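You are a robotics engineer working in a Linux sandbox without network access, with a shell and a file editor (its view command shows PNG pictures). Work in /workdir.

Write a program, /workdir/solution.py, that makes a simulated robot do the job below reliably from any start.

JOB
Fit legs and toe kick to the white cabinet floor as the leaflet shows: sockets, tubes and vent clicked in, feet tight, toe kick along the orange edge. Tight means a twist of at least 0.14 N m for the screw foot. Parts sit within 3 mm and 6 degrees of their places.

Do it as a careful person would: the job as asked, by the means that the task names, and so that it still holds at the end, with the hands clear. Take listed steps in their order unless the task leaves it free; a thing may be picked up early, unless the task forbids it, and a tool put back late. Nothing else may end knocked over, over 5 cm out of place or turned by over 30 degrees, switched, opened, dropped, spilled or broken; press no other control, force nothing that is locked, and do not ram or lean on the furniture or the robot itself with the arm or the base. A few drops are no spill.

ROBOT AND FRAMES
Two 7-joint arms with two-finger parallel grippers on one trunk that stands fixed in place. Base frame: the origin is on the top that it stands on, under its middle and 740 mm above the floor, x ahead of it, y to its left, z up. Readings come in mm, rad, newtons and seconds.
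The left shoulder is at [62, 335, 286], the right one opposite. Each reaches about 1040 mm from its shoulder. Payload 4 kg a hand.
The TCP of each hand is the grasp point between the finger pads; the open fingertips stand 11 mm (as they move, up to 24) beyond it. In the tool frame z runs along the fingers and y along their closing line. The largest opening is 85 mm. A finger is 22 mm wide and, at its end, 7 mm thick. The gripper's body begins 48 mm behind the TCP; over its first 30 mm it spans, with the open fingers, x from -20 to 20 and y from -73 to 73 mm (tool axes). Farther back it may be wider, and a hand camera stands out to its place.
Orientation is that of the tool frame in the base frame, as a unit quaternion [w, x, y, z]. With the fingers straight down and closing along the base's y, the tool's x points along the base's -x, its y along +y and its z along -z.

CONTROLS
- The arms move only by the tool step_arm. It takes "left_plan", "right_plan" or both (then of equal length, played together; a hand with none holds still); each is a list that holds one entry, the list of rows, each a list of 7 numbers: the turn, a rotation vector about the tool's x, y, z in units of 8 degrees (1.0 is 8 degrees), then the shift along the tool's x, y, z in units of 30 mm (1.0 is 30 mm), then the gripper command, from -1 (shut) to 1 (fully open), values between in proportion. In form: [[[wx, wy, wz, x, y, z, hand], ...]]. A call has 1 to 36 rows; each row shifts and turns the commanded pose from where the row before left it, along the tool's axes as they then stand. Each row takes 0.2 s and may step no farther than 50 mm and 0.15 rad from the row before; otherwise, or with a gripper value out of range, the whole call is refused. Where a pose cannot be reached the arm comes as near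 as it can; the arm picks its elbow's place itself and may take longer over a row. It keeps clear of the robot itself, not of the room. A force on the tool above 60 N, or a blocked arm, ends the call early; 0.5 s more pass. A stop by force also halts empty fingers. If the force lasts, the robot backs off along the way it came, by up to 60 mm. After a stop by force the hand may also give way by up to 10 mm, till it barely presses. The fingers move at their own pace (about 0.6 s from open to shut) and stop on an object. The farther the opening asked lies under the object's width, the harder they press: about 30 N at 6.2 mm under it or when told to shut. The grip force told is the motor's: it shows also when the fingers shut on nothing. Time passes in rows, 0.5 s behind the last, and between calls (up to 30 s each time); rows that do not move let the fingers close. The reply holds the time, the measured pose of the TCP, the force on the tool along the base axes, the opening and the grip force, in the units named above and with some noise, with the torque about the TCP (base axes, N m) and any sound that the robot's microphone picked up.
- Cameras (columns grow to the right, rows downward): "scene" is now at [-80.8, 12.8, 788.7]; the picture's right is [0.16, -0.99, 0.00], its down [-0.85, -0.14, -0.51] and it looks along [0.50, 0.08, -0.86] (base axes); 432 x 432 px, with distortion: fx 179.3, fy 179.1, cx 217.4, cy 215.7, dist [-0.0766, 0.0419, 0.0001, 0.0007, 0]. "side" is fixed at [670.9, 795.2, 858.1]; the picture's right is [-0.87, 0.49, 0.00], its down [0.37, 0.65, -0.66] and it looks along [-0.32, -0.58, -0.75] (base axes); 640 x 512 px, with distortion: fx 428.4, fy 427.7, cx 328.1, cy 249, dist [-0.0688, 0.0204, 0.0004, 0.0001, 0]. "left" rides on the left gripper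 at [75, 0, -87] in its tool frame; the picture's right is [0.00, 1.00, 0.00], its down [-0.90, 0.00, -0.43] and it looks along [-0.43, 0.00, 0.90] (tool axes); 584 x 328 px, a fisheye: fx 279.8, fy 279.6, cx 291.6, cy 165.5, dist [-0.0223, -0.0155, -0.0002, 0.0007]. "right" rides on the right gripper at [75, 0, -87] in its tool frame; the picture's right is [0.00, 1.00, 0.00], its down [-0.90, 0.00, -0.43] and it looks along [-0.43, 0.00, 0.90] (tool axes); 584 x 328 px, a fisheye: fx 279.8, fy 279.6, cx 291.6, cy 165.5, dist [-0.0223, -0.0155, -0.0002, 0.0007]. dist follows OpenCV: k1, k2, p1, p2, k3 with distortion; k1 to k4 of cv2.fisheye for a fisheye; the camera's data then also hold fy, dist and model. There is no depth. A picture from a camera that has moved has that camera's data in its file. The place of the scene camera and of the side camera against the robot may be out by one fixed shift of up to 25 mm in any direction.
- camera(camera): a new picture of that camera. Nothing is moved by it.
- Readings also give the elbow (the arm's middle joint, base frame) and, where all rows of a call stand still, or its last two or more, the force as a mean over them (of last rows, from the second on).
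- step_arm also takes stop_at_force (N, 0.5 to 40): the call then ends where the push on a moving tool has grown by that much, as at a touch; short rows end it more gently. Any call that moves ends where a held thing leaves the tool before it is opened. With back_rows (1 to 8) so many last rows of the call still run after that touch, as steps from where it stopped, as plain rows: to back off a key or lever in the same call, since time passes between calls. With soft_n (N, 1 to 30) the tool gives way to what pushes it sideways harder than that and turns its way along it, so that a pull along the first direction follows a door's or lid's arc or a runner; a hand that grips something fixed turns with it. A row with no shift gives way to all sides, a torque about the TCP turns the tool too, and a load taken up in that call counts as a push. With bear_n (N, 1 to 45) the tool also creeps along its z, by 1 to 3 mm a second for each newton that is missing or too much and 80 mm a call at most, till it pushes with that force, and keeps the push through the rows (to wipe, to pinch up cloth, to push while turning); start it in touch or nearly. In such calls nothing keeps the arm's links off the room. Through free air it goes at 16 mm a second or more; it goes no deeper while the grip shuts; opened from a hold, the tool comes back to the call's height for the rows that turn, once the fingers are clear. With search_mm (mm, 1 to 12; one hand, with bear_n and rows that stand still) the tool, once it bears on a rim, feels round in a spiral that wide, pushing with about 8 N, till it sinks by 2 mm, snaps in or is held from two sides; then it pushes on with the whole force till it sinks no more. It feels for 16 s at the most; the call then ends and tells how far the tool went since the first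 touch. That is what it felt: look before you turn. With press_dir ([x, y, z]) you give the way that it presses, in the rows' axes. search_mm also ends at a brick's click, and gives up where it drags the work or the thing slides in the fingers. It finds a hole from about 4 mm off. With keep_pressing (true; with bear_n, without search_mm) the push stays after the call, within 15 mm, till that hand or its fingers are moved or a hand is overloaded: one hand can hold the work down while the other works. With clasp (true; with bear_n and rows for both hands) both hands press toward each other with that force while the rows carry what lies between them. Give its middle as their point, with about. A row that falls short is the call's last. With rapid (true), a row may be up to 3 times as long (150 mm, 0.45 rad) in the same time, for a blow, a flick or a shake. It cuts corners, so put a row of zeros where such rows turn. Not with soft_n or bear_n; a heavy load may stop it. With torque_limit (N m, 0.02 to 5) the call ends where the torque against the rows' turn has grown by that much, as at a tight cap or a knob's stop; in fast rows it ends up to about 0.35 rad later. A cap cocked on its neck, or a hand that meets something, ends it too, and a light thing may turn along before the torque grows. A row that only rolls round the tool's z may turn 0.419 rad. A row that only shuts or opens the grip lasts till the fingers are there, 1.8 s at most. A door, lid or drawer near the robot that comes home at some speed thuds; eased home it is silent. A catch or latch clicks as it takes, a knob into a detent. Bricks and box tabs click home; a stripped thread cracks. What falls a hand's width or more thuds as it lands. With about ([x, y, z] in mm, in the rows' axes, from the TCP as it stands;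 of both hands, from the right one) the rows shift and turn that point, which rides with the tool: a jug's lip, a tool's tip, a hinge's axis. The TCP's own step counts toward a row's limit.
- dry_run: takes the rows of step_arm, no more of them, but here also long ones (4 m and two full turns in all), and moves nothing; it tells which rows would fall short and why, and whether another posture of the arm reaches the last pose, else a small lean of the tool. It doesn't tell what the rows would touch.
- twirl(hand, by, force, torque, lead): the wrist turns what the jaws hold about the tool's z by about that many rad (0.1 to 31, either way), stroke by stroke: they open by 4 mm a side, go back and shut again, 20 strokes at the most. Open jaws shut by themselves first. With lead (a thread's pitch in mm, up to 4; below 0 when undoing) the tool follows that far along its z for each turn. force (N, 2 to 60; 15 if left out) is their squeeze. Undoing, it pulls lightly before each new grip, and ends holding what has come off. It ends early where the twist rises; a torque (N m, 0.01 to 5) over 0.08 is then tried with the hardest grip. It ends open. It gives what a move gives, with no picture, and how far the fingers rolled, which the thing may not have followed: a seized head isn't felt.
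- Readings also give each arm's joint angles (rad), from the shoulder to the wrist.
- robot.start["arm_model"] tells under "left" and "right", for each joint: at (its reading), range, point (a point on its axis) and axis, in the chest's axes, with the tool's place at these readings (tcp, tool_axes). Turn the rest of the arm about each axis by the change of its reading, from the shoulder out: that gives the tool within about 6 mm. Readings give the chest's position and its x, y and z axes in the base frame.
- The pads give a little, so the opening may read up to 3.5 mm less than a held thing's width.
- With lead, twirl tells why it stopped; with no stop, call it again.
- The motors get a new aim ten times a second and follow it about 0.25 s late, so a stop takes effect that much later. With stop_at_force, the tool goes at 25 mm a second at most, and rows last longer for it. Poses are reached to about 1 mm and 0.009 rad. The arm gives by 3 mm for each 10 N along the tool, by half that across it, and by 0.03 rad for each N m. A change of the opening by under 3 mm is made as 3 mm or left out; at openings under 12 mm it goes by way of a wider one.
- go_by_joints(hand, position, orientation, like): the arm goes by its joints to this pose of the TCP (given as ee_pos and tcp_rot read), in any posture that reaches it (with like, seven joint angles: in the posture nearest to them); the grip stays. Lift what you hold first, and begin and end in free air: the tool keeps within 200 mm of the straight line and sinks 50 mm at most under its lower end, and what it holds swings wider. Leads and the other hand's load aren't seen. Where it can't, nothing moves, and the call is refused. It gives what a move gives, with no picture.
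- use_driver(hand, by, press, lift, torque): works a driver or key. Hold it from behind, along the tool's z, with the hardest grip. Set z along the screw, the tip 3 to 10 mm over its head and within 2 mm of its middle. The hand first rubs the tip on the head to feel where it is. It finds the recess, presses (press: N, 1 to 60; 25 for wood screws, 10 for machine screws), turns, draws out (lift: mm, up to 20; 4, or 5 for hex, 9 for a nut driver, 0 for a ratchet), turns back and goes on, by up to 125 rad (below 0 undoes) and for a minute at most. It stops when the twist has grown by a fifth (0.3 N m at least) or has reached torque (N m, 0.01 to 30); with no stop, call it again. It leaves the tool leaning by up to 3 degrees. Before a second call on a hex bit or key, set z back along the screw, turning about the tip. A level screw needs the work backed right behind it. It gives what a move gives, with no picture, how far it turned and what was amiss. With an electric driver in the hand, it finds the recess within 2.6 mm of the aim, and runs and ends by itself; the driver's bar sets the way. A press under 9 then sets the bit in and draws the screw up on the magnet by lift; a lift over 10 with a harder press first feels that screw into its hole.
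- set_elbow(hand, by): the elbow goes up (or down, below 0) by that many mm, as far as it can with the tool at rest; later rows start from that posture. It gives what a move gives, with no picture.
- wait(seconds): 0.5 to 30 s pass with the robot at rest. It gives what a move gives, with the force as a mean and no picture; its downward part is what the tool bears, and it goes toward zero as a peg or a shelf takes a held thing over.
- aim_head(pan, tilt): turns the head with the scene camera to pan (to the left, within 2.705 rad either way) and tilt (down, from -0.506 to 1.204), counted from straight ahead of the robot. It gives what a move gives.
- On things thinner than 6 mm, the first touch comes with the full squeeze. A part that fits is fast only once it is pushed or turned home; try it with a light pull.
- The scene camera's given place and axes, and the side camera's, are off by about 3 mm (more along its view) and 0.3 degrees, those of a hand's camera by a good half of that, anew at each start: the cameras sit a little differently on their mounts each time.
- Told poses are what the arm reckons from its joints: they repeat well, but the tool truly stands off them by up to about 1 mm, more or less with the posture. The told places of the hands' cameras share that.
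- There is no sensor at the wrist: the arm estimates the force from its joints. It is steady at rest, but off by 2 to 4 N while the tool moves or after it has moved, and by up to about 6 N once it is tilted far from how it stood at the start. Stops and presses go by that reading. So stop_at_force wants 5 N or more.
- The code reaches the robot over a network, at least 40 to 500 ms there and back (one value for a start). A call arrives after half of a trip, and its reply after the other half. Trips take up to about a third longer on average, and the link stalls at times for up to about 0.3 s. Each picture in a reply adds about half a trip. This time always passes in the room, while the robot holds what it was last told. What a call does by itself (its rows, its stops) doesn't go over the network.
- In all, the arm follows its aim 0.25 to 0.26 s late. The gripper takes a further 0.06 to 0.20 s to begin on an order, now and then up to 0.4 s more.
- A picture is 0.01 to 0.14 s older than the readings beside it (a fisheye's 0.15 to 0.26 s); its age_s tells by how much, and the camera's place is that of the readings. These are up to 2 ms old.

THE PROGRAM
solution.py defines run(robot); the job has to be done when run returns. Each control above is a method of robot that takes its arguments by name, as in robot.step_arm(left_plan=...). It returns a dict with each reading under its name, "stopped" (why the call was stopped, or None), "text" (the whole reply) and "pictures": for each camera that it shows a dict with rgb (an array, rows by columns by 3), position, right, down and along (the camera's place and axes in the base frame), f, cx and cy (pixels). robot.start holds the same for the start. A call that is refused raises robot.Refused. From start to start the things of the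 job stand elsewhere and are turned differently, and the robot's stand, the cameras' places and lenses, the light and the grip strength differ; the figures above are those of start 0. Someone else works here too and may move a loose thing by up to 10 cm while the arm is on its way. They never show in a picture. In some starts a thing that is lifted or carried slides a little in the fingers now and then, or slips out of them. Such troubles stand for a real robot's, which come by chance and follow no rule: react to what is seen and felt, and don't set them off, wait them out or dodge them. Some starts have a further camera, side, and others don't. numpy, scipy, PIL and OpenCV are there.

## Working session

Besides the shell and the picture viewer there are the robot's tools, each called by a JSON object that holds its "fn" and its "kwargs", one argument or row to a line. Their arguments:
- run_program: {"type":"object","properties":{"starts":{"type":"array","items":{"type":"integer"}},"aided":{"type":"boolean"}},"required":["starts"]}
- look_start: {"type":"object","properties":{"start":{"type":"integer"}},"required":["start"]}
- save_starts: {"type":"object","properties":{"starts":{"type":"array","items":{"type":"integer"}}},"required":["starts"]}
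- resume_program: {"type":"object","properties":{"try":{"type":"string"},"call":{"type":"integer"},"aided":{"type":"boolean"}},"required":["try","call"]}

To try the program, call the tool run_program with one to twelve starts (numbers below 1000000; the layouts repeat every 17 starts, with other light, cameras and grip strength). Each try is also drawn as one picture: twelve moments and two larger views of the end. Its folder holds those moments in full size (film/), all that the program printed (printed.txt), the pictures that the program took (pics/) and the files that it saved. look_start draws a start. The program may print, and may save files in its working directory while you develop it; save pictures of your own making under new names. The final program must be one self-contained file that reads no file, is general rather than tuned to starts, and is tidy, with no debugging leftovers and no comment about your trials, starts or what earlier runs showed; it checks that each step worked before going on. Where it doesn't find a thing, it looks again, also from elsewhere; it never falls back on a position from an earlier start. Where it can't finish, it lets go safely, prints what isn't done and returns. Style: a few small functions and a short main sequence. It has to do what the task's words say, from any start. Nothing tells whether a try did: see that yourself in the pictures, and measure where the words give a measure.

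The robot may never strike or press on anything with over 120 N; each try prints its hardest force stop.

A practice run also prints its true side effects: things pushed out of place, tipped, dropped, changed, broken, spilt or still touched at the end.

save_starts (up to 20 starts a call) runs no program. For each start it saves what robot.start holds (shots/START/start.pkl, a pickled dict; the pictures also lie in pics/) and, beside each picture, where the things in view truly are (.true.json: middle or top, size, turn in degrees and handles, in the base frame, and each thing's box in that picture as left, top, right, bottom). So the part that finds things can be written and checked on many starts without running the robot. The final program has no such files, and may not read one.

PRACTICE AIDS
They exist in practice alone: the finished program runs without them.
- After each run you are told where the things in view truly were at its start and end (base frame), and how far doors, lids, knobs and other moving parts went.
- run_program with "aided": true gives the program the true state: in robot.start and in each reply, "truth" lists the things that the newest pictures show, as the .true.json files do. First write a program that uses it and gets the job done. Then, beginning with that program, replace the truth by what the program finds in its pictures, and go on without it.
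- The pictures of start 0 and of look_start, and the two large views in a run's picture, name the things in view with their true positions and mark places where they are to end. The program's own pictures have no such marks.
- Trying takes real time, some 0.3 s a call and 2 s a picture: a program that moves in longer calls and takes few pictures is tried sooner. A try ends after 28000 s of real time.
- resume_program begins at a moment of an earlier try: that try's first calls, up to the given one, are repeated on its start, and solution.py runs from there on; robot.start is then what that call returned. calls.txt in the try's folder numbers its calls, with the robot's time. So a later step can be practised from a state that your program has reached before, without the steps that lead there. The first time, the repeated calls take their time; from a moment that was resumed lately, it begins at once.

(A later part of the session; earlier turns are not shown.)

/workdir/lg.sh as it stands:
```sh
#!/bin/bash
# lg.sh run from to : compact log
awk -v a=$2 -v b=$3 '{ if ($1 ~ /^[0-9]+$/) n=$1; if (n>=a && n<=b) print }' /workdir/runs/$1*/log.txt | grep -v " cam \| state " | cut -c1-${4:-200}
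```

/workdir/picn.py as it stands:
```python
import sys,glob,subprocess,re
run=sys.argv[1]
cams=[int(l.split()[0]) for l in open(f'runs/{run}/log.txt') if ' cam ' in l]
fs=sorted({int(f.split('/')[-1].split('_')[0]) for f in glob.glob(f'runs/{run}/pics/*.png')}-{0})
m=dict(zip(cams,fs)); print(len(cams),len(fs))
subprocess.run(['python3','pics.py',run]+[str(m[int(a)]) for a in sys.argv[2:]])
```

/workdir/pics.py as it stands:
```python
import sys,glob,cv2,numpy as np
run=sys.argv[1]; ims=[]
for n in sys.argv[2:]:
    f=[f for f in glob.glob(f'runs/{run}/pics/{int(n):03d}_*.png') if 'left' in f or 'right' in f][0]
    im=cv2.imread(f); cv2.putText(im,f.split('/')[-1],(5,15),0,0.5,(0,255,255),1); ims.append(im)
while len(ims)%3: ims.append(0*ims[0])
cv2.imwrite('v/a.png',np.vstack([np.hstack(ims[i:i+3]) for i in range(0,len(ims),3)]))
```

View /workdir/v/a.png

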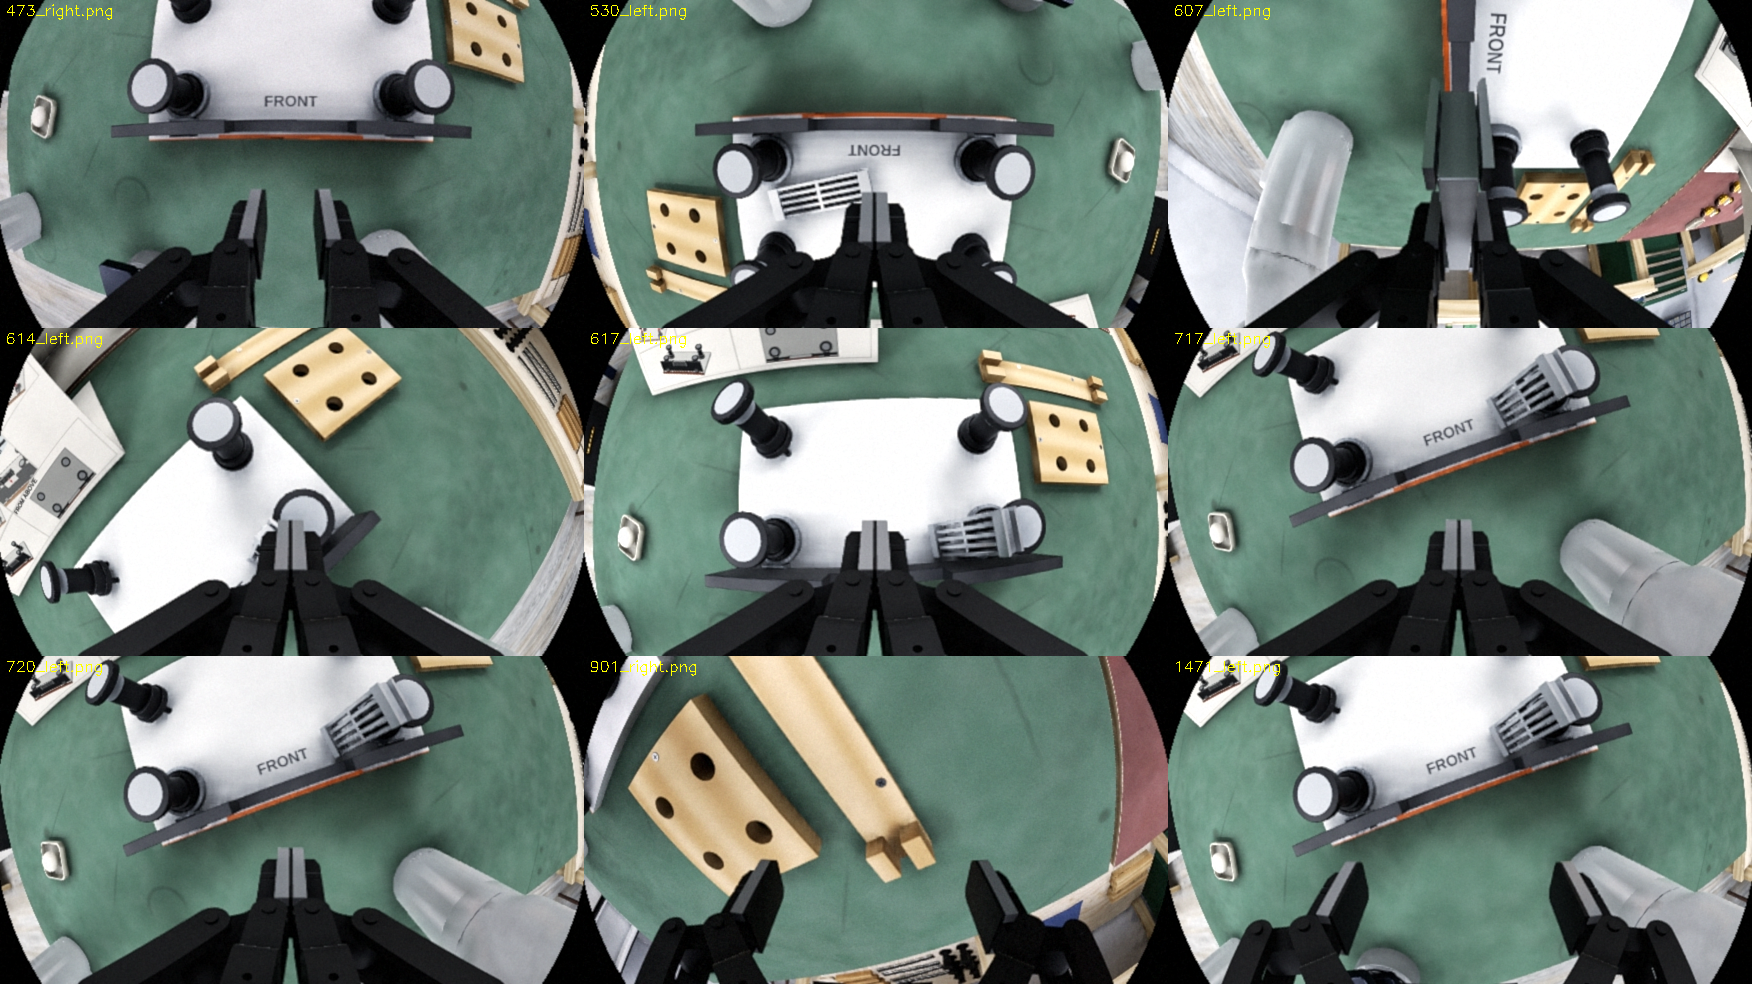

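```bash
cd /workdir; python3 picn.py 036_start309 455 470 480 486 490 495 498 504 512 517 521 540; ./lg.sh 036_start309 452 522 190 | grep "go_b\|step"
```

```text
395 395
453 1464 go_b l (286.0,-22.0,226.7) F(1,1,1) w0.0  
456 1472 go_b l (420.6,350.5,291.0) F(1,-0,0) w0.0  
457 1475 go_b l (180.2,603.6,340.0) F(2,1,1) w0.0 dq(0.2,-0.0,0.2,0.0,0.0,-0.0,-0.0)  
458 1477 step r (180.5,-603.5,339.3) F(0,1,-1) w85.3  
459 1481 go_b r (316.5,-261.7,170.4) F(1,-2,0) w85.3  
460 1482 go_b r (316.8,-262.2,120.2) F(0,-0,0) w85.3  
463 1486 go_b r (317.4,-261.9,170.4) F(0,-0,-1) w85.3  
464 1488 go_b r (318.6,-237.5,121.1) F(0,-2,-0) w85.3  
467 1492 go_b r (319.0,-237.4,171.2) F(0,-1,-1) w85.3  
468 1499 go_b r (333.3,-237.9,120.8) F(-0,0,1) w85.3  
471 1527 go_b r (332.7,-237.9,170.1) F(0,0,-0) w85.3  
472 1532 go_b r (179.7,-603.8,340.3) F(0,-0,-1) w85.3  
473 1535 go_b l (502.9,313.1,313.7) F(2,-0,1) w0.0  
474 1539 go_b l (281.5,-191.3,234.6) F(3,1,1) w0.0  
477 1551 step l (282.0,-190.9,234.8) F(2,1,2) w10.1  
478 1554 go_b l (318.7,-252.5,130.6) F(1,1,2) w10.1  
481 1562 step l (318.1,-253.1,57.7) F(1,2,2) w10.1 stop=6 stopp:row 27 (left): F
482 1567 step l (337.3,-235.5,57.7) F(0,0,9) w10.1 bear=7 
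483 1568 step l (337.3,-235.5,57.7) F(-0,0,9) w10.1  
484 1570 step l (337.5,-232.7,122.2) F(3,-0,2) w10.1  
487 1576 step l (337.5,-232.8,122.2) F(3,0,1) w47.9  
488 1580 go_b l (328.8,-199.5,115.4) F(2,1,2) w47.9  
491 1585 step l (329.4,-202.5,44.8) F(3,1,1) w47.9 stop=12 
492 1587 step l (329.4,-202.5,45.1) F(3,1,1) w38.2  
493 1590 step l (329.2,-202.7,115.1) F(1,-0,0) w38.2  
496 1602 go_b l (366.9,-190.0,114.8) F(1,-0,2) w38.2  
499 1607 step l (368.3,-190.0,58.9) F(2,2,1) w38.2 stop=8 
500 1610 step l (367.4,-189.8,45.4) F(1,2,4) w38.2 stop=6 
501 1611 step l (367.4,-189.6,44.3) F(1,2,2) w47.9  
502 1613 step l (367.0,-190.7,114.6) F(2,2,1) w47.9  
505 1620 go_b l (367.1,-191.4,164.8) F(0,-0,1) w47.9  
506 1624 go_b l (532.6,350.9,293.7) F(2,0,1) w47.9  
507 1627 go_b l (180.0,603.4,340.4) F(1,2,1) w47.9 dq(0.2,-0.0,0.2,0.0,-0.0,0.0,-0.0)  
508 1629 step r (179.8,-603.9,340.2) F(0,-1,-1) w48.2  
509 1633 go_b r (372.0,-189.9,163.0) F(1,1,1) w48.2  
510 1634 go_b r (372.3,-190.0,113.3) F(1,0,1) w48.2  
513 1640 step r (373.7,-189.6,43.7) F(0,1,2) w48.2 stop=12 
514 1642 step r (373.6,-189.6,43.8) F(0,1,2) w38.2  
515 1645 step r (372.7,-190.2,112.8) F(1,0,0) w38.2  
518 1658 go_b r (367.1,125.9,372.0) F(2,-4,-3) w38.2  
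519 1660 go_b r (367.0,125.6,171.3) F(0,-4,-4) w38.2  
522 1670 go_b r (367.2,125.4,492.4) F(1,-4,-4) w38.2  
```

View /workdir/v/a.png

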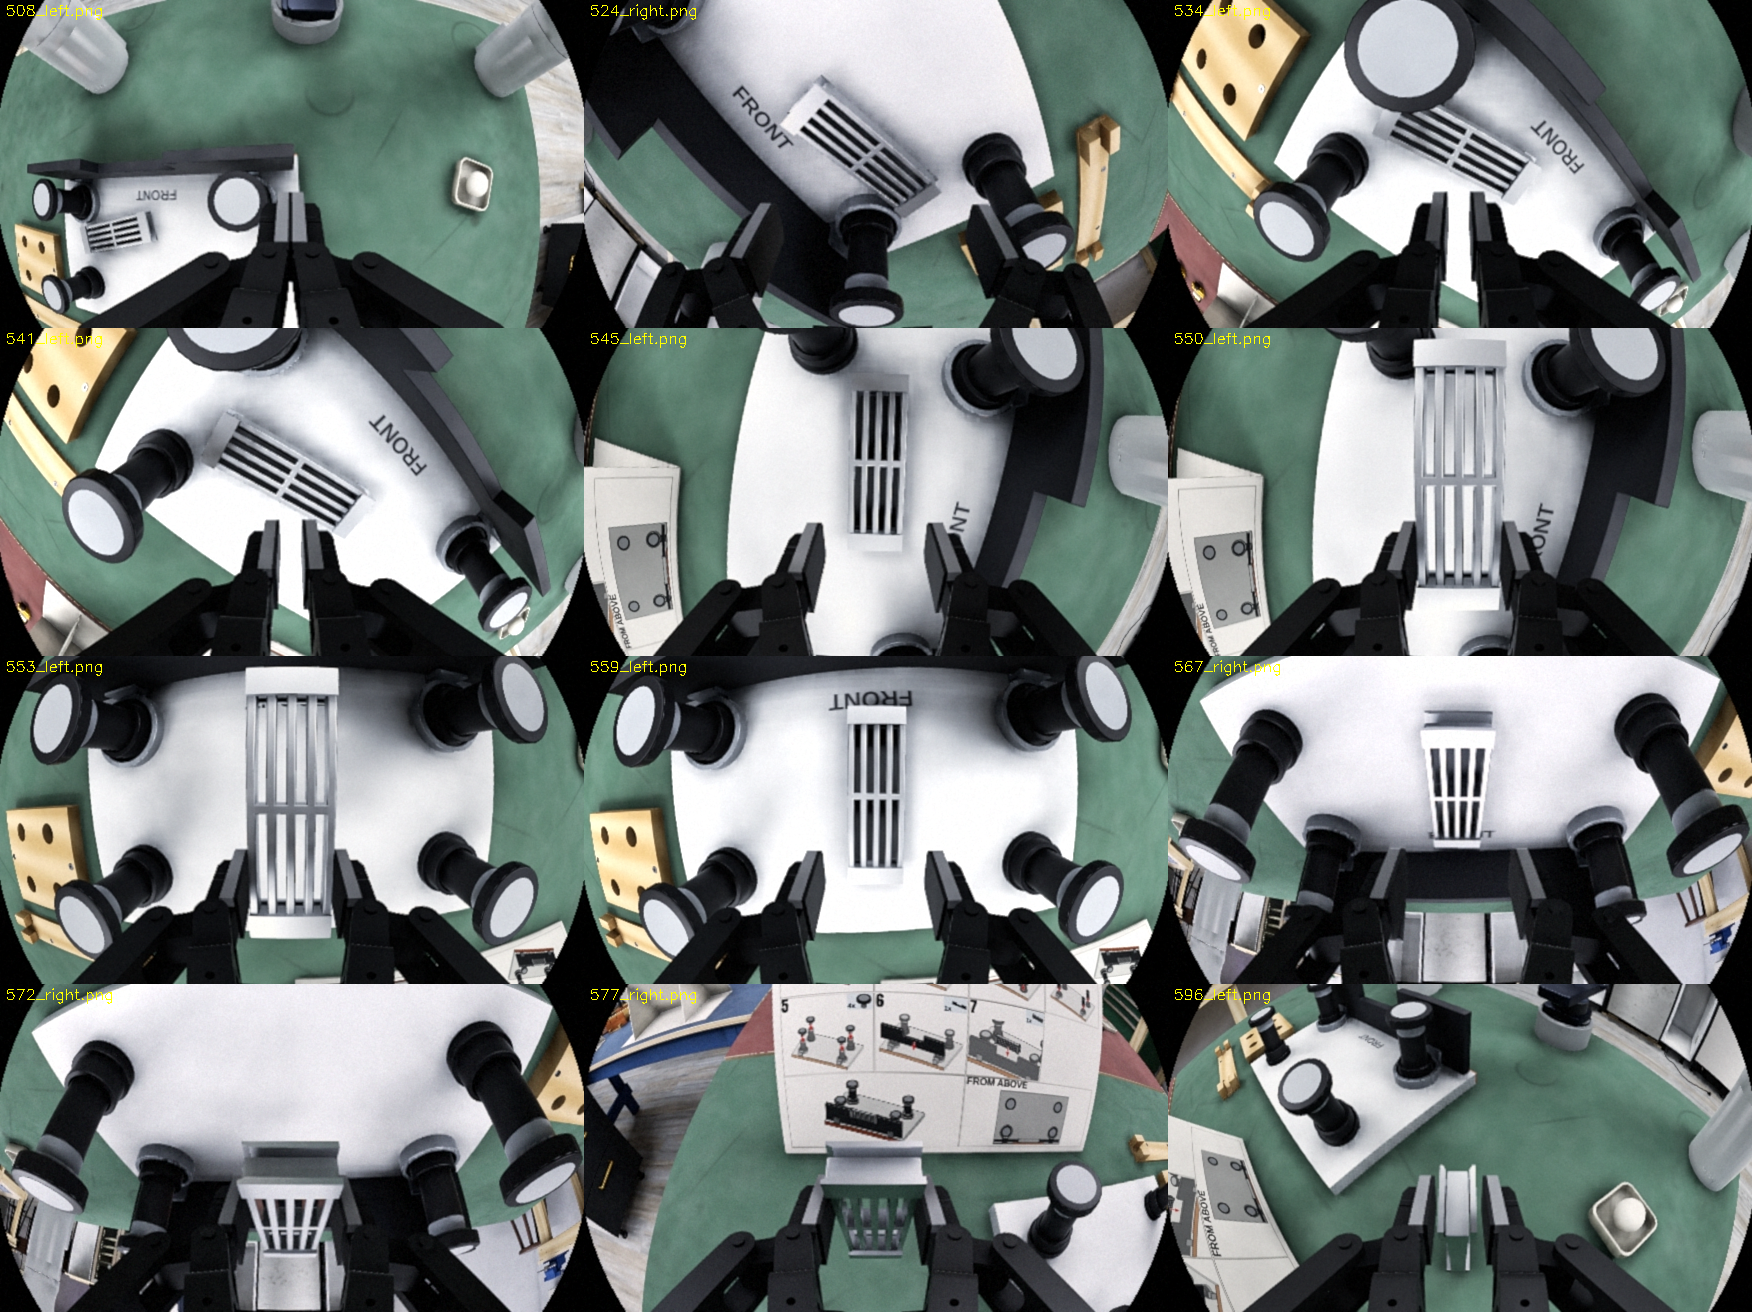

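```bash
cd /workdir; python3 picn.py 036_start309 521 527 533 540 545 551; cat src/c_arm.py src/f_plan.py
```

```text
395 395

# ---------------------------------------------------------------- the arms

class Arm:
    """Kinematics of one arm. Its joints turn about z, y, z, y, z, y, z when it stands straight up."""

    def __init__(self, start, hand):
        model = start["arm_model"][hand]
        chest, tool = frame(*start["chest position"]), frame(*model["tcp"])
        chest[:3, :3] = np.transpose(start["chest axes"])
        tool[:3, :3] = Rotation.from_matrix(np.transpose(model["tool_axes"])).as_matrix()
        self.hand, self.limits, self.at = hand, np.array(model["range"]), np.array(model["at"])
        self.tool, self.points = chest @ tool, apply(chest, np.array(model["point"]))
        self.axes = unit(np.array(model["axis"]) @ chest[:3, :3].T)
        self.tool, self.points, self.axes = self.forward(np.zeros(7))
        self.at = np.zeros(7)
        self.shoulder = self.points[1]

    def forward(self, angles):
        """Tool pose, joint places and joint axes for one posture or a stack of them."""
        vectors = (angles - self.at)[..., None] * self.axes
        turns = Rotation.from_rotvec(vectors.reshape(-1, 3)).as_matrix().reshape(*angles.shape, 3, 3)
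        pose = np.zeros(angles.shape[:-1] + (4, 4)) + np.eye(4)
        points, axes = [], []
        for i in range(7):
            points.append(pose[..., :3, :3] @ self.points[i] + pose[..., :3, 3])
            axes.append(pose[..., :3, :3] @ self.axes[i])
            pose[..., :3, :3] = pose[..., :3, :3] @ turns[..., i, :, :]
            pose[..., :3, 3] = points[-1] - pose[..., :3, :3] @ self.points[i]
        return pose @ self.tool, np.stack(points, -2), np.stack(axes, -2)

    def follow(self, goals, angles, rounds=6):
        """Postures near the given ones that reach the goals, and which of them are good."""
        for _ in range(rounds):
            poses, points, axes = self.forward(angles)
            error = np.c_[(goals - poses)[:, :3, 3] / 300, turn_of(goals @ inv(poses))]
            jacobian = np.concatenate([np.cross(axes, poses[:, None, :3, 3] - points) / 300, axes], -1)
            square = jacobian.swapaxes(1, 2) @ jacobian + 2e-4 * np.eye(6)
            angles = angles + np.clip(jacobian @ np.linalg.solve(square, error[..., None]), -0.4, 0.4)[..., 0]
        within = (angles > self.limits[:, 0] + 0.06) & (angles < self.limits[:, 1] - 0.06)
        return angles, within.all(1) & (abs(error).max(1) < 0.004) & (angles[:, 3] > 0.3)

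    def reach(self, goals, swivel=0.0):
        """Elbow-up postures for the goals with the third joint at about swivel, and which are good."""
        upper, fore = norm(self.points[3] - self.shoulder), norm(self.points[5] - self.points[3])
        wrist = goals[:, :3, 3] - norm(self.tool[:3, 3] - self.points[5]) * goals[:, :3, 2] - self.shoulder
        bend = np.arccos(np.clip(((wrist ** 2).sum(1) - upper ** 2 - fore ** 2) / (2 * upper * fore), -1, 1))
        ahead, aside = fore * np.sin(bend) * np.cos(swivel), fore * np.sin(bend) * np.sin(swivel)
        out = np.sqrt(np.maximum(wrist[:, 0] ** 2 + wrist[:, 1] ** 2 - aside ** 2, 1))
        pan = np.arctan2(wrist[:, 1], wrist[:, 0]) - np.arctan2(aside, out)
        lean = np.arctan2(out, wrist[:, 2]) - np.arctan2(ahead, upper + fore * np.cos(bend))
        signs = np.sign(self.axes[:, 1:].sum(1))
        angles = np.c_[pan, lean, swivel + 0 * pan, bend, np.zeros((len(goals), 3))]
        straight = self.forward(angles * signs)[0][:, :3, :3] @ self.tool[:3, :3].T
        rest = straight.swapaxes(1, 2) @ goals[:, :3, :3] @ self.tool[:3, :3].T
        flip = np.where(rest[:, 0, 2] < -0.3 * abs(rest[:, 1, 2]), -1, 1)
        angles[:, 4] = np.arctan2(flip * rest[:, 1, 2], flip * rest[:, 0, 2])
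        angles[:, 5] = flip * np.arccos(np.clip(rest[:, 2, 2], -1, 1))
        angles[:, 6] = np.arctan2(flip * rest[:, 2, 1], -flip * rest[:, 2, 0])
        return self.follow(goals, (angles * signs + np.pi) % (2 * np.pi) - np.pi, 4)

    def spine(self, angles):
        """Points along the middle of the links, from above the shoulder to the gripper's body."""
        poses, joints, _ = self.forward(angles)
        knots = [joints[..., 1, :], joints[..., 3, :], joints[..., 5, :], poses[..., :3, 3]]
        shares = ((0.45, 0.6, 0.8, 1.0), (0.2, 0.4, 0.6, 0.8, 1.0), (0.2, 0.4, 0.6, 0.8))
        return np.stack([a + share * (b - a) for a, b, some in zip(knots, knots[1:], shares) for share in some], -2)

    def skeleton(self, angles):
        """The spine of one posture, from the shoulder on."""
        spine = self.spine(angles)
        return np.vstack([self.shoulder, (self.shoulder + spine[0]) / 2, spine])


class Relief:
    """Heights of everything on the table, on a grid."""

    CELL, CORNER, SHAPE = 2.0, np.array([-240.0, -900.0]), (560, 900)

    def __init__(self, heights, things):
        self.heights = heights.copy()
        for thing in things:
            for solid in thing.kind.solids:
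                points = apply(thing.pose, solid.skin(8))
                cells = np.round((points[:, :2] - self.CORNER) / self.CELL).astype(np.int32)[:, ::-1]
                layer = cv2.fillConvexPoly(np.zeros_like(heights), cv2.convexHull(cells), points[:, 2].max())
                self.heights = np.maximum(self.heights, layer)
        self.heights = cv2.dilate(self.heights, np.ones((3, 3)))

    @classmethod
    def cells(cls):
        return cls.CORNER + cls.CELL * lattice(*map(np.arange, cls.SHAPE))

    def height(self, points):
        cells = np.clip(np.round((points[..., :2] - self.CORNER) / self.CELL), 0, np.array(self.SHAPE) - 1).astype(int)
        return self.heights[cells[..., 0], cells[..., 1]]

    def room_under(self, points):
        return points[..., 2] - self.height(points)

    def clearance(self, poses, points):
        """For each pose, the least height of the points above what lies under them."""
        chunks = (apply(poses[i:i + 100], points) for i in range(0, len(poses), 100))
        return np.concatenate([np.zeros(0)] + [self.room_under(chunk).min(-1) for chunk in chunks])


class Robot:
    """The robot's controls, with the newest readings kept at hand."""

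    def __init__(self, controls):
        self.controls, self.reading = controls, controls.start
        self.arms = {hand: Arm(controls.start, hand) for hand in HANDS}
        self.opening = {hand: 85.0 for hand in HANDS}
        self.clicks = 0

    def call(self, control, **arguments):
        """Run a control and return why it was stopped, or None."""
        try:
            reply = getattr(self.controls, control)(**arguments)
        except self.controls.Refused as refusal:
            raise Refusal(f"{control} was refused: {refusal}") from refusal
        self.reading = {**self.reading, **reply}
        self.clicks += any(word in str(reply.get("heard")) for word in ("snap", "click"))
        return reply["stopped"]

    def pose(self, hand):
        pose = frame(*self.reading[hand + "_ee_pos"])
        pose[:3, :3] = Rotation.from_quat(np.roll(self.reading[hand + "_tcp_rot"], -1)).as_matrix()
        return pose

    def angles(self, hand):
        return np.array(self.reading[hand + "_joint angles"])

    def skeleton(self, hand):
        return self.arms[hand].skeleton(self.angles(hand))

    def width(self, hand):
        return self.reading[hand + "_width"]

    def force(self, hand):
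        return np.array(self.reading[hand + "_ft_force"])

    def rows(self, hand, steps, **options):
        plan = [[*map(float, step), self.opening[hand] / 42.5 - 1] for step in steps]
        return self.call("step_arm", **{hand + "_plan": [plan]}, **options)

    def move(self, hand, goal, stride=25.0, **options):
        """Take the tool straight to the goal, by at most stride a row."""
        change = inv(self.pose(hand)) @ goal
        turn, shift = turn_of(change), change[:3, 3]
        count = int(np.clip(np.ceil(max(norm(shift) / stride, norm(turn) / 0.12)), 1, 36))
        shifts = Rotation.from_rotvec(np.outer(np.arange(count) / count, -turn)).apply(shift / count)
        return self.rows(hand, [(*np.degrees(turn / count) / 8, *step / 30) for step in shifts], **options)

    def reach(self, hand, goal, stride, force):
        """Move to the goal unless the tool touches something with this force on the way; returns whether it has."""
        before = self.force(hand)
        if self.move(hand, goal, stride, stop_at_force=force):
            return True
        short = norm((self.pose(hand) - goal)[:3, 3]) > 6
        if short and norm(self.force(hand) - before) < 0.6 * force:
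            raise Trouble("the arm fell short")
        return short

    def nudge(self, hand, x=0.0, y=0.0, z=0.0, stride=25.0, **options):
        return self.move(hand, shifted(self.pose(hand), x, y, z), stride, **options)

    def press(self, hand, force, slide=(0, 0), **options):
        """Bear straight down with this force for a while, sliding sideways by so much."""
        axes, count = self.pose(hand)[:3, :3], min(8 + int(norm(slide) / 3), 36)
        step = np.r_[0, 0, 0, slide @ axes[:2] / count / 30]
        return self.rows(hand, [step] * count, bear_n=force, press_dir=(-axes[2]).tolist(), **options)

    def grip(self, hand, opening):
        self.opening[hand] = float(np.clip(opening, 0, 85))
        self.rows(hand, np.zeros((2, 6)))

    def swing(self, hand, angles):
        """Go to a posture by the joints, in pieces that keep the tool near a straight line."""
        postures = np.linspace(self.angles(hand), angles, 21)
        poses = self.arms[hand].forward(postures)[0]
        places = poses[:, :3, 3]
        bow = norm(places - np.linspace(places[0], places[-1], 21), axis=1).max()
        if bow < 150 and places[:, 2].min() > min(places[0, 2], places[-1, 2]) - 30:
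            quaternion = np.roll(Rotation.from_matrix(poses[-1, :3, :3]).as_quat(), 1)
            try:
                return self.call("go_by_joints", hand=hand, position=places[-1].tolist(),
                                 orientation=quaternion.tolist(), like=angles.tolist())
            except Refusal:
                if abs(postures[-1] - postures[0]).max() < 0.5:
                    return self.move(hand, poses[-1])
        return self.swing(hand, postures[10]) or self.swing(hand, angles)


def other(hand):
    return HANDS[hand == "left"]


def link_rooms(arm, postures, relief, neighbour):
    """For each posture, the room that each bit of the links has to spare from the relief and from both arms."""
    spine = arm.spine(postures)
    hull = spine[:, :-2, None] + 56 * np.array([[1, 0, 0], [-1, 0, 0], [0, 1, 0], [0, -1, 0], [0, 0, -1]])
    apart = cdist(spine.reshape(-1, 3), neighbour).min(1).reshape(spine.shape[:2])
    folded = norm(spine[:, -5:] - arm.shoulder, axis=-1)
    return np.hstack([relief.room_under(hull).reshape(len(postures), -1), apart - 150, folded - 148])


def link_room(arm, postures, relief, neighbour):
    return link_rooms(arm, postures, relief, neighbour).min(1)


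class Paths:
    """Ways for an arm between two postures on which the gripper and its load, the cloud, pass freely."""

    def __init__(self, arm, start, goal, relief, cloud, neighbour):
        self.arm, self.relief, self.cloud, self.neighbour = arm, relief, cloud, neighbour
        self.ends = np.array([start, goal])
        self.least = [np.minimum(room, room.min(1, keepdims=True).clip(-20)) - 1 for room in self.rooms(self.ends)]

    def rooms(self, postures):
        """The room to spare at each point of the cloud, and at each bit of the links."""
        return (self.relief.room_under(apply(self.arm.forward(postures)[0], self.cloud)) - 20,
                link_rooms(self.arm, postures, self.relief, self.neighbour))

    def free(self, a, b):
        """Whether the straight way is free; near an end that lacks room itself, as much may be lacking."""
        postures = np.linspace(a, b, int(abs(b - a).max() / 0.02) + 2)
        away = abs(postures[:, None] - self.ends).max(-1, keepdims=True)
        return all((room >= (least + away * np.maximum(gain, -1.5 * least)).min(1).clip(None, 0)).all()
                   for room, least, gain in zip(self.rooms(postures), self.least, (100, 40)))

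    def exits(self, end):
        """Routes that begin at this end: none at all, and straight up."""
        goals = np.array([shifted(self.arm.forward(end)[0], z=z) for z in (50, 110, 200, 320)])
        postures, good = self.arm.follow(goals, np.tile(end, (len(goals), 1)), 10)
        return [[end]] + [[end, posture] for posture in postures[good] if self.free(end, posture)]

    def shortened(self, route):
        last = next(i for i in range(len(route) - 1, 0, -1) if i == 1 or self.free(route[0], route[i]))
        return [route[last]] + (self.shortened(route[last:]) if last < len(route) - 1 else [])

    def shortest(self):
        """The postures to go through, or None. Routes are grown at random from both ends till some meet."""
        if self.free(*self.ends):
            return [self.ends[1]]
        trees, random = [self.exits(end) for end in self.ends], np.random.default_rng(0)
        pairs, low, high = list(product(*trees)), *(self.arm.limits + [0.1, -0.1]).T
        for spread in np.linspace(0.3, 1.2, 25):
            pairs.sort(key=lambda pair: (norm(np.diff(pair[0] + pair[1][::-1], axis=0), axis=1) + 0.4).sum())
            for ahead, behind in pairs:
                if self.free(ahead[-1], behind[-1]):
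                    return self.shortened(ahead + behind[::-1])
            pairs = []
            for side in 40 * [0, 1]:
                aim = self.ends[0] + random.uniform() * (self.ends[1] - self.ends[0])
                aim = np.clip(aim + spread * random.normal(size=7) * [0.6, 0.6, 0.5, 0.5, 0.5, 0.6, 1], low, high)
                route = min(trees[side], key=lambda near: norm(near[-1] - aim))
                via = route[-1] + (aim - route[-1]) * min(1, random.uniform(0.2, 1.2) / norm(aim - route[-1]))
                if self.free(route[-1], via):
                    trees[side].append(route + [via])
                    nearest = min(trees[1 - side], key=lambda far: norm(far[-1] - via))
                    pairs += [(route + [via], far)[::1 - 2 * side] for far in (nearest, *trees[1 - side][:3])]
        return None

# ---------------------------------------------------------------- choosing grasps

HOVER = 70.0


def opening_for(width):
    return min(85.0, width + 10)


def hover_over(tools, height=HOVER):
    """The poses from which the tool comes down, with the part staying between the pads."""
    across = tools[..., :3, 1]
    hovers = tools.copy()
    hovers[..., :3, 3] += height * unit(np.array([0, 0, 1]) - across * across[..., 2:])
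    return hovers


def postures_for(arm, tools, relief, neighbour):
    """For each tool pose, a posture at the hover from which the arm can come down, and its cost (inf if none)."""
    postures, costs = np.zeros((len(tools), 7)), np.full(len(tools), np.inf)
    wrist_in_reach = norm(tools[:, :3, 3] - 310 * tools[:, :3, 2] - arm.shoulder, axis=1) < 735
    for swivel in (0.0, 0.7, -0.7, 1.3, -1.3):
        todo = np.flatnonzero(np.isinf(costs) & wrist_in_reach)
        if not len(todo):
            break
        low, good = arm.reach(tools[todo], swivel)
        if not good.any():
            continue
        todo, low = todo[good], low[good]
        high, good = arm.follow(hover_over(tools[todo]), low, 4)
        good &= abs(high - low).max(1) < 0.9
        good &= np.minimum(link_room(arm, low, relief, neighbour), link_room(arm, high, relief, neighbour)) > 0
        room = np.minimum(*(np.minimum(q - arm.limits[:, 0], arm.limits[:, 1] - q).min(1) for q in (low, high)))
        strain = 0.3 * abs(swivel) + 3 * np.maximum(0.3 - room, 0) + 2 * np.maximum(0.6 - low[:, 3], 0)
        postures[todo[good]], costs[todo[good]] = high[good], strain[good]
    return postures, costs


def tool_costs(tools, widths, relief, least=0.8):
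    """What speaks against these tool poses round a resting part: leaning and tight room; inf if they don't fit."""
    costs = np.full(len(tools), np.inf)
    lean, roll = np.arccos(np.clip(-tools[:, 2, 2], -1, 1)), abs(tools[:, 2, 1])
    for width in np.unique(widths):
        todo = np.flatnonzero((widths == width) & (lean < 1.35) & (roll < 0.52))
        cloud = np.vstack([gripper_points(opening_for(width))] + [tip.skin(8) for tip in finger_solids(width + 4)[::3]])
        for points in (cloud[::9], cloud):
            todo = todo[relief.clearance(tools[todo], points) > least]
        todo = todo[relief.clearance(hover_over(tools[todo]), cloud[::3]) > 10]
        roomy = gripper_points(opening_for(width), 6.0)
        roomy = roomy[roomy[:, 2] < tip_reach(width) - 12]
        tight = relief.clearance(tools[todo], roomy) < 0
        costs[todo] = 0.8 * lean[todo] ** 2 + 2 * roll[todo] + 0.6 * tight
    return costs


Options = namedtuple("Options", "costs tools postures")     # each by pose, grasp and spin


def options(kind, poses, relief, arms, grasp=None):
    """For each hand: what it costs to hold the part at each pose by each grasp, at each spin about its axis.

    arms: for each hand, its arm and the skeleton of the other one. grasp: the only one to consider, with some leniency.
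    """
    holds, widths = kind.grasps[:2] if grasp is None else (grasp.hold[None], np.array([grasp.width]))
    spins = np.array([frame(yaw=yaw) for yaw in np.arange(0, 360, 360 / (kind.symmetry or 24))])
    tools = np.array(poses)[:, None, None] @ spins @ holds[:, None]
    flat = tools.reshape(-1, 4, 4)
    common = tool_costs(flat, np.broadcast_to(widths[:, None], tools.shape[:3]).ravel(), relief, -2 if grasp else 0.8)
    fitting, found = np.flatnonzero(np.isfinite(common)), {}
    for hand, (arm, neighbour) in arms.items():
        costs, postures = common.copy(), np.zeros((len(flat), 7))
        for some in np.array_split(fitting, 1 + len(fitting) // 3000):
            postures[some], strain = postures_for(arm, flat[some], relief, neighbour)
            costs[some] += strain
        found[hand] = Options(costs.reshape(tools.shape[:3]), tools, postures.reshape(*tools.shape[:3], 7))
    return found


def may_fit_with(kind, holds, widths):
    """Which grasps will do for fitting the part, not just for moving it."""
    upright = -holds[:, 2, 2]
    if kind is SOCKET:      # the camera has to see the pegs
        sight = unit(apply(holds, np.array([[75.0, 0, -87]]))[:, 0])
        return (widths < 45) & (upright > 0.6) & (sight[:, 2] < 0.8)
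    if kind is FOOT:        # the wrist has to turn it
        return (widths > 45) & (upright > 0.995)
    if kind is VENT:
        return (widths < 20) & (abs(holds[:, 1, 3]) < 12) & (upright > 0.85)
    return upright > {TUBE: 0.45, CLIP: 0.8, BOARD: 0.9}[kind]
```

View /workdir/v/a.png

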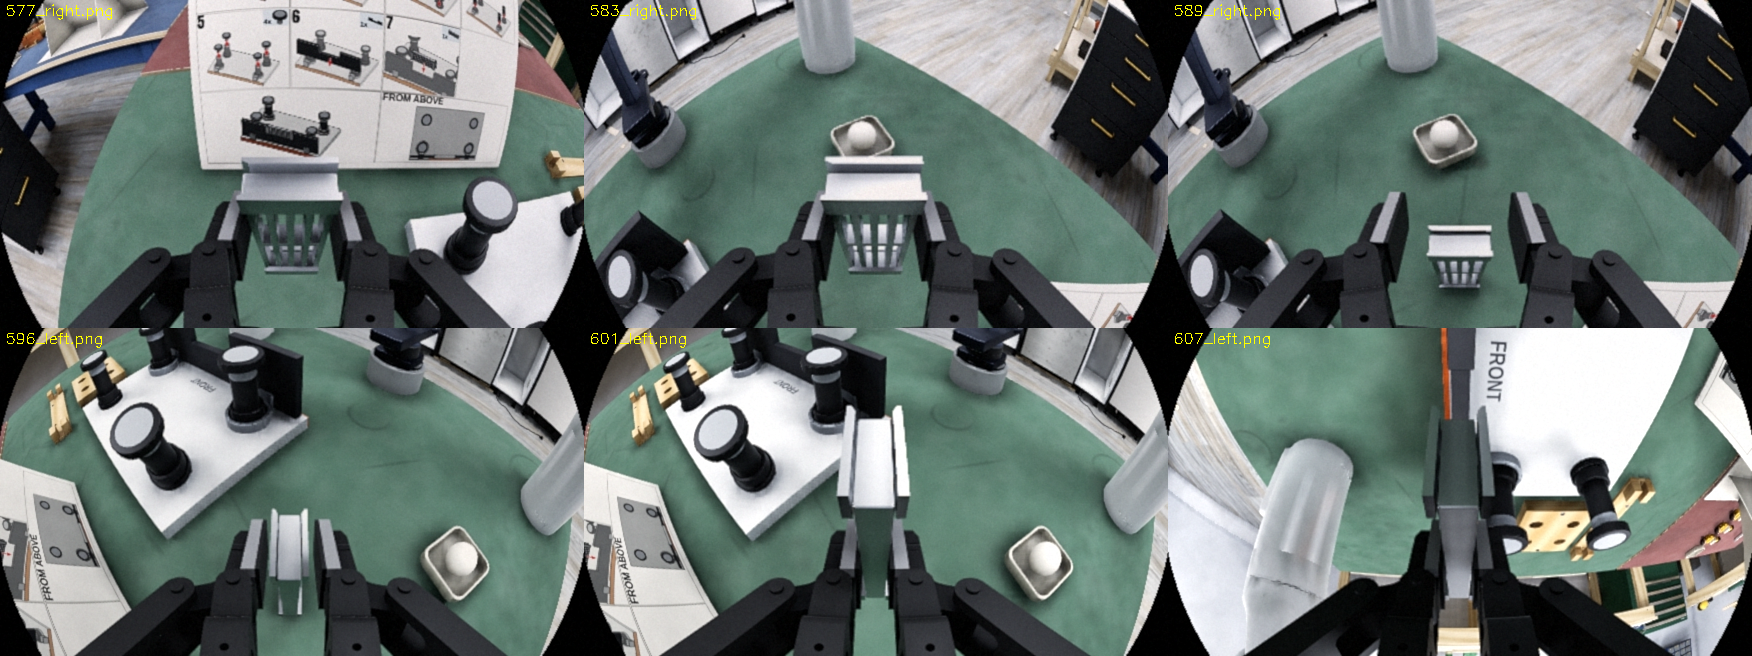

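```bash
cd /workdir; sed -n '1,3p' runs/036_start309/calls.txt | cut -c1-300; grep -n "^ *5[789][0-9]" runs/036_start309/calls.txt | cut -c1-420 | head -24; sed -n '/^def gripper_points/,/^$/p;/^def finger_solids/,/^$/p;/^def body_solids/,/^$/p;/^PALM/,/^$/p' src/a_geom.py; cat t_rrt.py | head -30
```

```text
1 1.3 s step_arm
2 2.7 s step_arm
3 5.2 s go_by_joints
570:570 1799.3 s wait
571:571 1799.6 s camera
572:572 1814.3 s step_arm
573:573 1822.7 s go_by_joints
574:574 1824.3 s go_by_joints
575:575 1825.6 s wait
576:576 1825.9 s camera
577:577 1827.8 s go_by_joints
578:578 1838.8 s go_by_joints
579:579 1840.2 s go_by_joints
580:580 1841.5 s wait
581:581 1841.8 s camera
582:582 1843.5 s go_by_joints
583:583 1847.6 s go_by_joints
584:584 1849.0 s go_by_joints
585:585 1850.2 s wait
586:586 1850.5 s camera
587:587 1874.6 s step_arm
588:588 1876.1 s go_by_joints
589:589 1881.3 s go_by_joints
590:590 1882.6 s wait
591:591 1882.9 s camera
592:592 1892.5 s go_by_joints
593:593 1893.8 s wait
PALM = box((-20, 20), (-40, 40), (-50, -39), ROBOT)     # the room that a held part has to leave between the links

def finger_solids(width):
    tip, half = tip_reach(width), width / 2
    solids = []
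    for side in (-1, 1):
        solids += [box((-11, 11), (side * half, side * (half + 7.5)), (tip - 38, tip), ROBOT),
                   box((-13, 13), (side * (half + 5), side * (half + 15)), (tip - 50, tip - 18), ROBOT),
                   box((-19, 19), (side * half, side * (half + 31)), (-50, tip - 42), ROBOT)]
    return solids

def body_solids(width):
    """The links behind the fingers, which fold in as these close, and the housing with the camera."""
    half = min(73, width / 2 + 48)
    return [box((-20, 20), (-half, half), (-100, -48), ROBOT), box((-20, 20), (-73, 73), (-100, width / 4 - 69), ROBOT),
            box((-58, 66), (-40, 40), (-125, -79), ROBOT), box((64, 101), (-28, 28), (-118, -80), ROBOT),
            box((-46, 82), (-46, 46), (-185, -125), ROBOT)]

def gripper_points(width, margin=0.0):
    """Points on the gripper in the tool frame; the body always has some room round it."""
    fingers = [grown(solid, margin).skin(6 if i % 3 == 0 else 14) for i, solid in enumerate(finger_solids(width))]
    return np.vstack(fingers + [grown(solid, 5 + margin).skin(24) for solid in body_solids(width)])

from t_see import *
import time
for run,n in (('023_start47',458),('021_start13',219)):
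    v,j=held_view(run,n); r=j.robot; j2=v.after; j.grasp=j2.grasp; j.loose=j2.loose; j.hand='right'
    p,q,f=j.destination(); print(q)
    room=j.relief(floor=45), j.cloud('right'), r.skeleton('left'); A=r.arms['right']
    for a,b in ((r.angles('right'),q),(r.angles('right'),j.parks['right']),(j.parks['right'],r.angles('right'))):
        t=time.time(); PP=Paths(A,a,b,*room); P=PP.shortest(); print(P and np.c_[P,A.forward(np.array(P))[0][:,:3,3]],time.time()-t,[l.min(1) for l in PP.least])
        if P: print('  min true clearance',[round(float(j.relief().clearance(A.forward(np.linspace(x,y,80)[8:-8])[0],room[1]).min())) for x,y in zip([a]+P,P)])
```

```bash
cd /workdir; cat t_see.py; sed -n '521,540p' runs/036_start309/calls.txt; ./lg.sh 036_start309 521 540 200
```

```text
from dev import *
import zlib
def state(run,n):
    S=pickle.loads(zlib.decompress(open(glob.glob(f'runs/{run}*/state_{n}.pk')[0],'rb').read()))
    if 'corrections' in S:
        M=np.eye(4); M[:3,:3]=Rotation.from_matrix(np.array([[0,1,0],[-0.9034,0,-0.4288],[-0.4288,0,0.9034]]).T).as_matrix(); M=shifted(frame(pitch=-0.09)@M,75.07,0,-87.28)
        S['mounts']={h:M@c for h,c in S.pop('corrections').items()}
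    return S
def view(run,n,S=None,width=85):
    f=[f for f in glob.glob(f'runs/{run}*/pics/{n:03d}_*.png') if 'left' in f or 'right' in f][0]
    v=loadview(f,width)
    if S: v.pose=v.pose@S['corrections'][v.hand]; v.lay_panel(S['panel'])
    return v
KS=[PANEL,SOCKET,CLIP,TUBE,FOOT,BOARD,VENT]
def job(run,n):
    S=state(run,n)
    class C: start=S.pop('start')
    j=Fitter(C); j.robot.opening=S.pop('opening'); S.pop('n'); th=lambda t:Thing(KS[t[0]],*t[1:])
    vars(j).update(S); j.loose=[th(t) for t in j.loose]; j.fitted=[(KS[k],p) for k,p in j.fitted]
    if j.grasp: j.grasp=Grasp(*j.grasp); j.grasp=j.grasp._replace(thing=th(j.grasp.thing))
    return j
def relief_img(j,x0,x1,y0,y1,s=3):
    H=j.relief().heights; a=((np.array([[x0,y0],[x1,y1]])-Relief.CORNER)/2).astype(int)
    h=H[a[0,0]:a[1,0],a[0,1]:a[1,1]][::-1,::-1]
    return cv2.resize(cv2.applyColorMap(np.clip(h*3,0,255).astype(np.uint8),cv2.COLORMAP_TURBO),None,fx=s,fy=s,interpolation=0)
def ortho(views,x0,x1,y0,y1,z,s=1.5):
    c=level_points(lattice(np.arange(x1,x0,-1/s),np.arange(y1,y0,-1/s)),z); out=0; W=1e-9
    for v in views:
        d=norm(v.eye-c,axis=-1); px=v.project(c); w=((v.eye[2]-z)/d)**24*(400/d)**2*sample(v.free,px)
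        out=out+w[...,None]*sample(v.picture['rgb'],px); W=W+w[...,None]
    return (255*(out/W/255)**0.7).astype(np.uint8)[...,::-1].copy()
def held_view(run,n):
    """view for log call n, with the robot's readings, and the job state before it"""
    cams=pickle.load(open(glob.glob(f'runs/{run}*/cams.pk')[0],'rb')); R=cams[n]
    ns=sorted(int(f.split('_')[-1][:-3]) for f in glob.glob(f'runs/{run}*/state_*.pk'))
    j=job(run,max(k for k in ns if k<n)); j.robot.reading={**j.robot.reading,**R}
    fs=sorted(glob.glob(f'runs/{run}*/pics/*_left.json')+glob.glob(f'runs/{run}*/pics/*_right.json'))
    fs=[f for f in fs if '/000_' not in f and 'true' not in f]
    f=sorted(fs,key=lambda f:int(f.split('/')[-1].split('_')[0]))[sorted(cams).index(n)-len(cams)]
    c=json.load(open(f)); c['rgb']=cv2.imread(f[:-4]+'png')[...,::-1].copy(); h='left' if 'left' in f else 'right'
    v=View(c,h,j.robot.pose(h)@j.mounts[h],robot_clouds(j.robot),j.panel); v.tool=j.robot.pose(h)
    later=[k for k in ns if k>=n]; v.after=job(run,later[0]) if later else None
    return v,j
521 1661.9 s camera
522 1669.7 s go_by_joints
523 1676.8 s go_by_joints
524 1684.2 s go_by_joints
525 1685.4 s go_by_joints
526 1686.8 s wait
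527 1687.0 s camera
528 1690.3 s step_arm
529 1692.7 s step_arm
530 1694.1 s step_arm
531 1696.5 s step_arm
532 1697.8 s wait
533 1698.0 s camera
534 1701.6 s go_by_joints
535 1704.5 s go_by_joints
536 1705.9 s step_arm
537 1709.3 s go_by_joints
538 1710.5 s go_by_joints
539 1711.8 s wait
540 1712.0 s camera
  . fit_held 0.85 d(-0.0,0.3,-0.1)(0.0,-0.6,-0.0) vent(383.6,125.4,130.8) yaw-0.3 up0.00 
  . fit_held 0.85 d(-0.1,0.3,0.0)(0.0,-0.7,0.0) vent(383.6,125.4,130.6) yaw-0.3 up0.00 
  . chamfer_evidence -0.9 
  . destination vent(384.0,126.0,60.5) yaw135.0 up0.00 final=False q(0.4,1.0,0.0,1.3,-1.0,1.5,2.3) [4s]
522 1670 go_b r (367.2,125.4,492.4) F(1,-4,-4) w38.2  
523 1677 go_b r (327.3,33.3,221.2) F(-1,-1,0) w38.2  
524 1684 go_b r (395.8,114.2,221.6) F(2,1,0) w38.2  
525 1685 go_b r (395.5,114.4,170.9) F(3,1,0) w38.2  
  . fit_held 0.70 d(0.1,-0.1,-0.2)(0.0,0.0,-0.0) vent(383.7,126.1,130.5) yaw135.2 up-0.00 
  . fit_held 0.70 d(0.1,-0.1,-0.2)(-0.0,0.0,0.0) vent(383.7,126.1,130.5) yaw135.2 up-0.00 
  . chamfer_evidence 1.6 
528 1690 step r (396.2,113.9,115.8) F(3,1,1) w38.2 stop=8 
529 1693 step r (396.1,114.1,100.4) F(3,1,2) w38.2 stop=6 
530 1694 step r (396.1,114.1,100.4) F(3,1,2) w47.9  
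531 1696 step r (396.1,113.6,170.6) F(2,-0,1) w47.9  
  . gap after toe kick(233.5,-194.7,65.7) yaw2.6 up1.00 T(-1.5,-1.7,-0.3) y-87.0 t0
  . choose 2.2 left vent(384.0,126.0,60.5) yaw135.0 up0.00 fit=True w12 toolz(-0.61,-0.61,-0.50) hold(0,11,41) 
534 1702 go_b r (482.4,-335.0,260.3) F(2,-1,-1) w47.9  
535 1704 go_b r (179.8,-603.8,340.1) F(1,-1,-1) w47.9 dq(0.2,-0.0,0.2,0.0,0.0,0.0,-0.0)  
536 1706 step l (180.6,603.6,340.4) F(1,1,1) w22.0  
537 1709 go_b l (399.5,141.7,191.5) F(1,2,-0) w22.0  
538 1710 go_b l (400.5,141.8,141.8) F(2,2,-0) w22.0  
  . fit_resting 0.77 d(0.4,-0.4,-0.0) vent(384.5,125.5,60.5) yaw134.6 up0.00 
```

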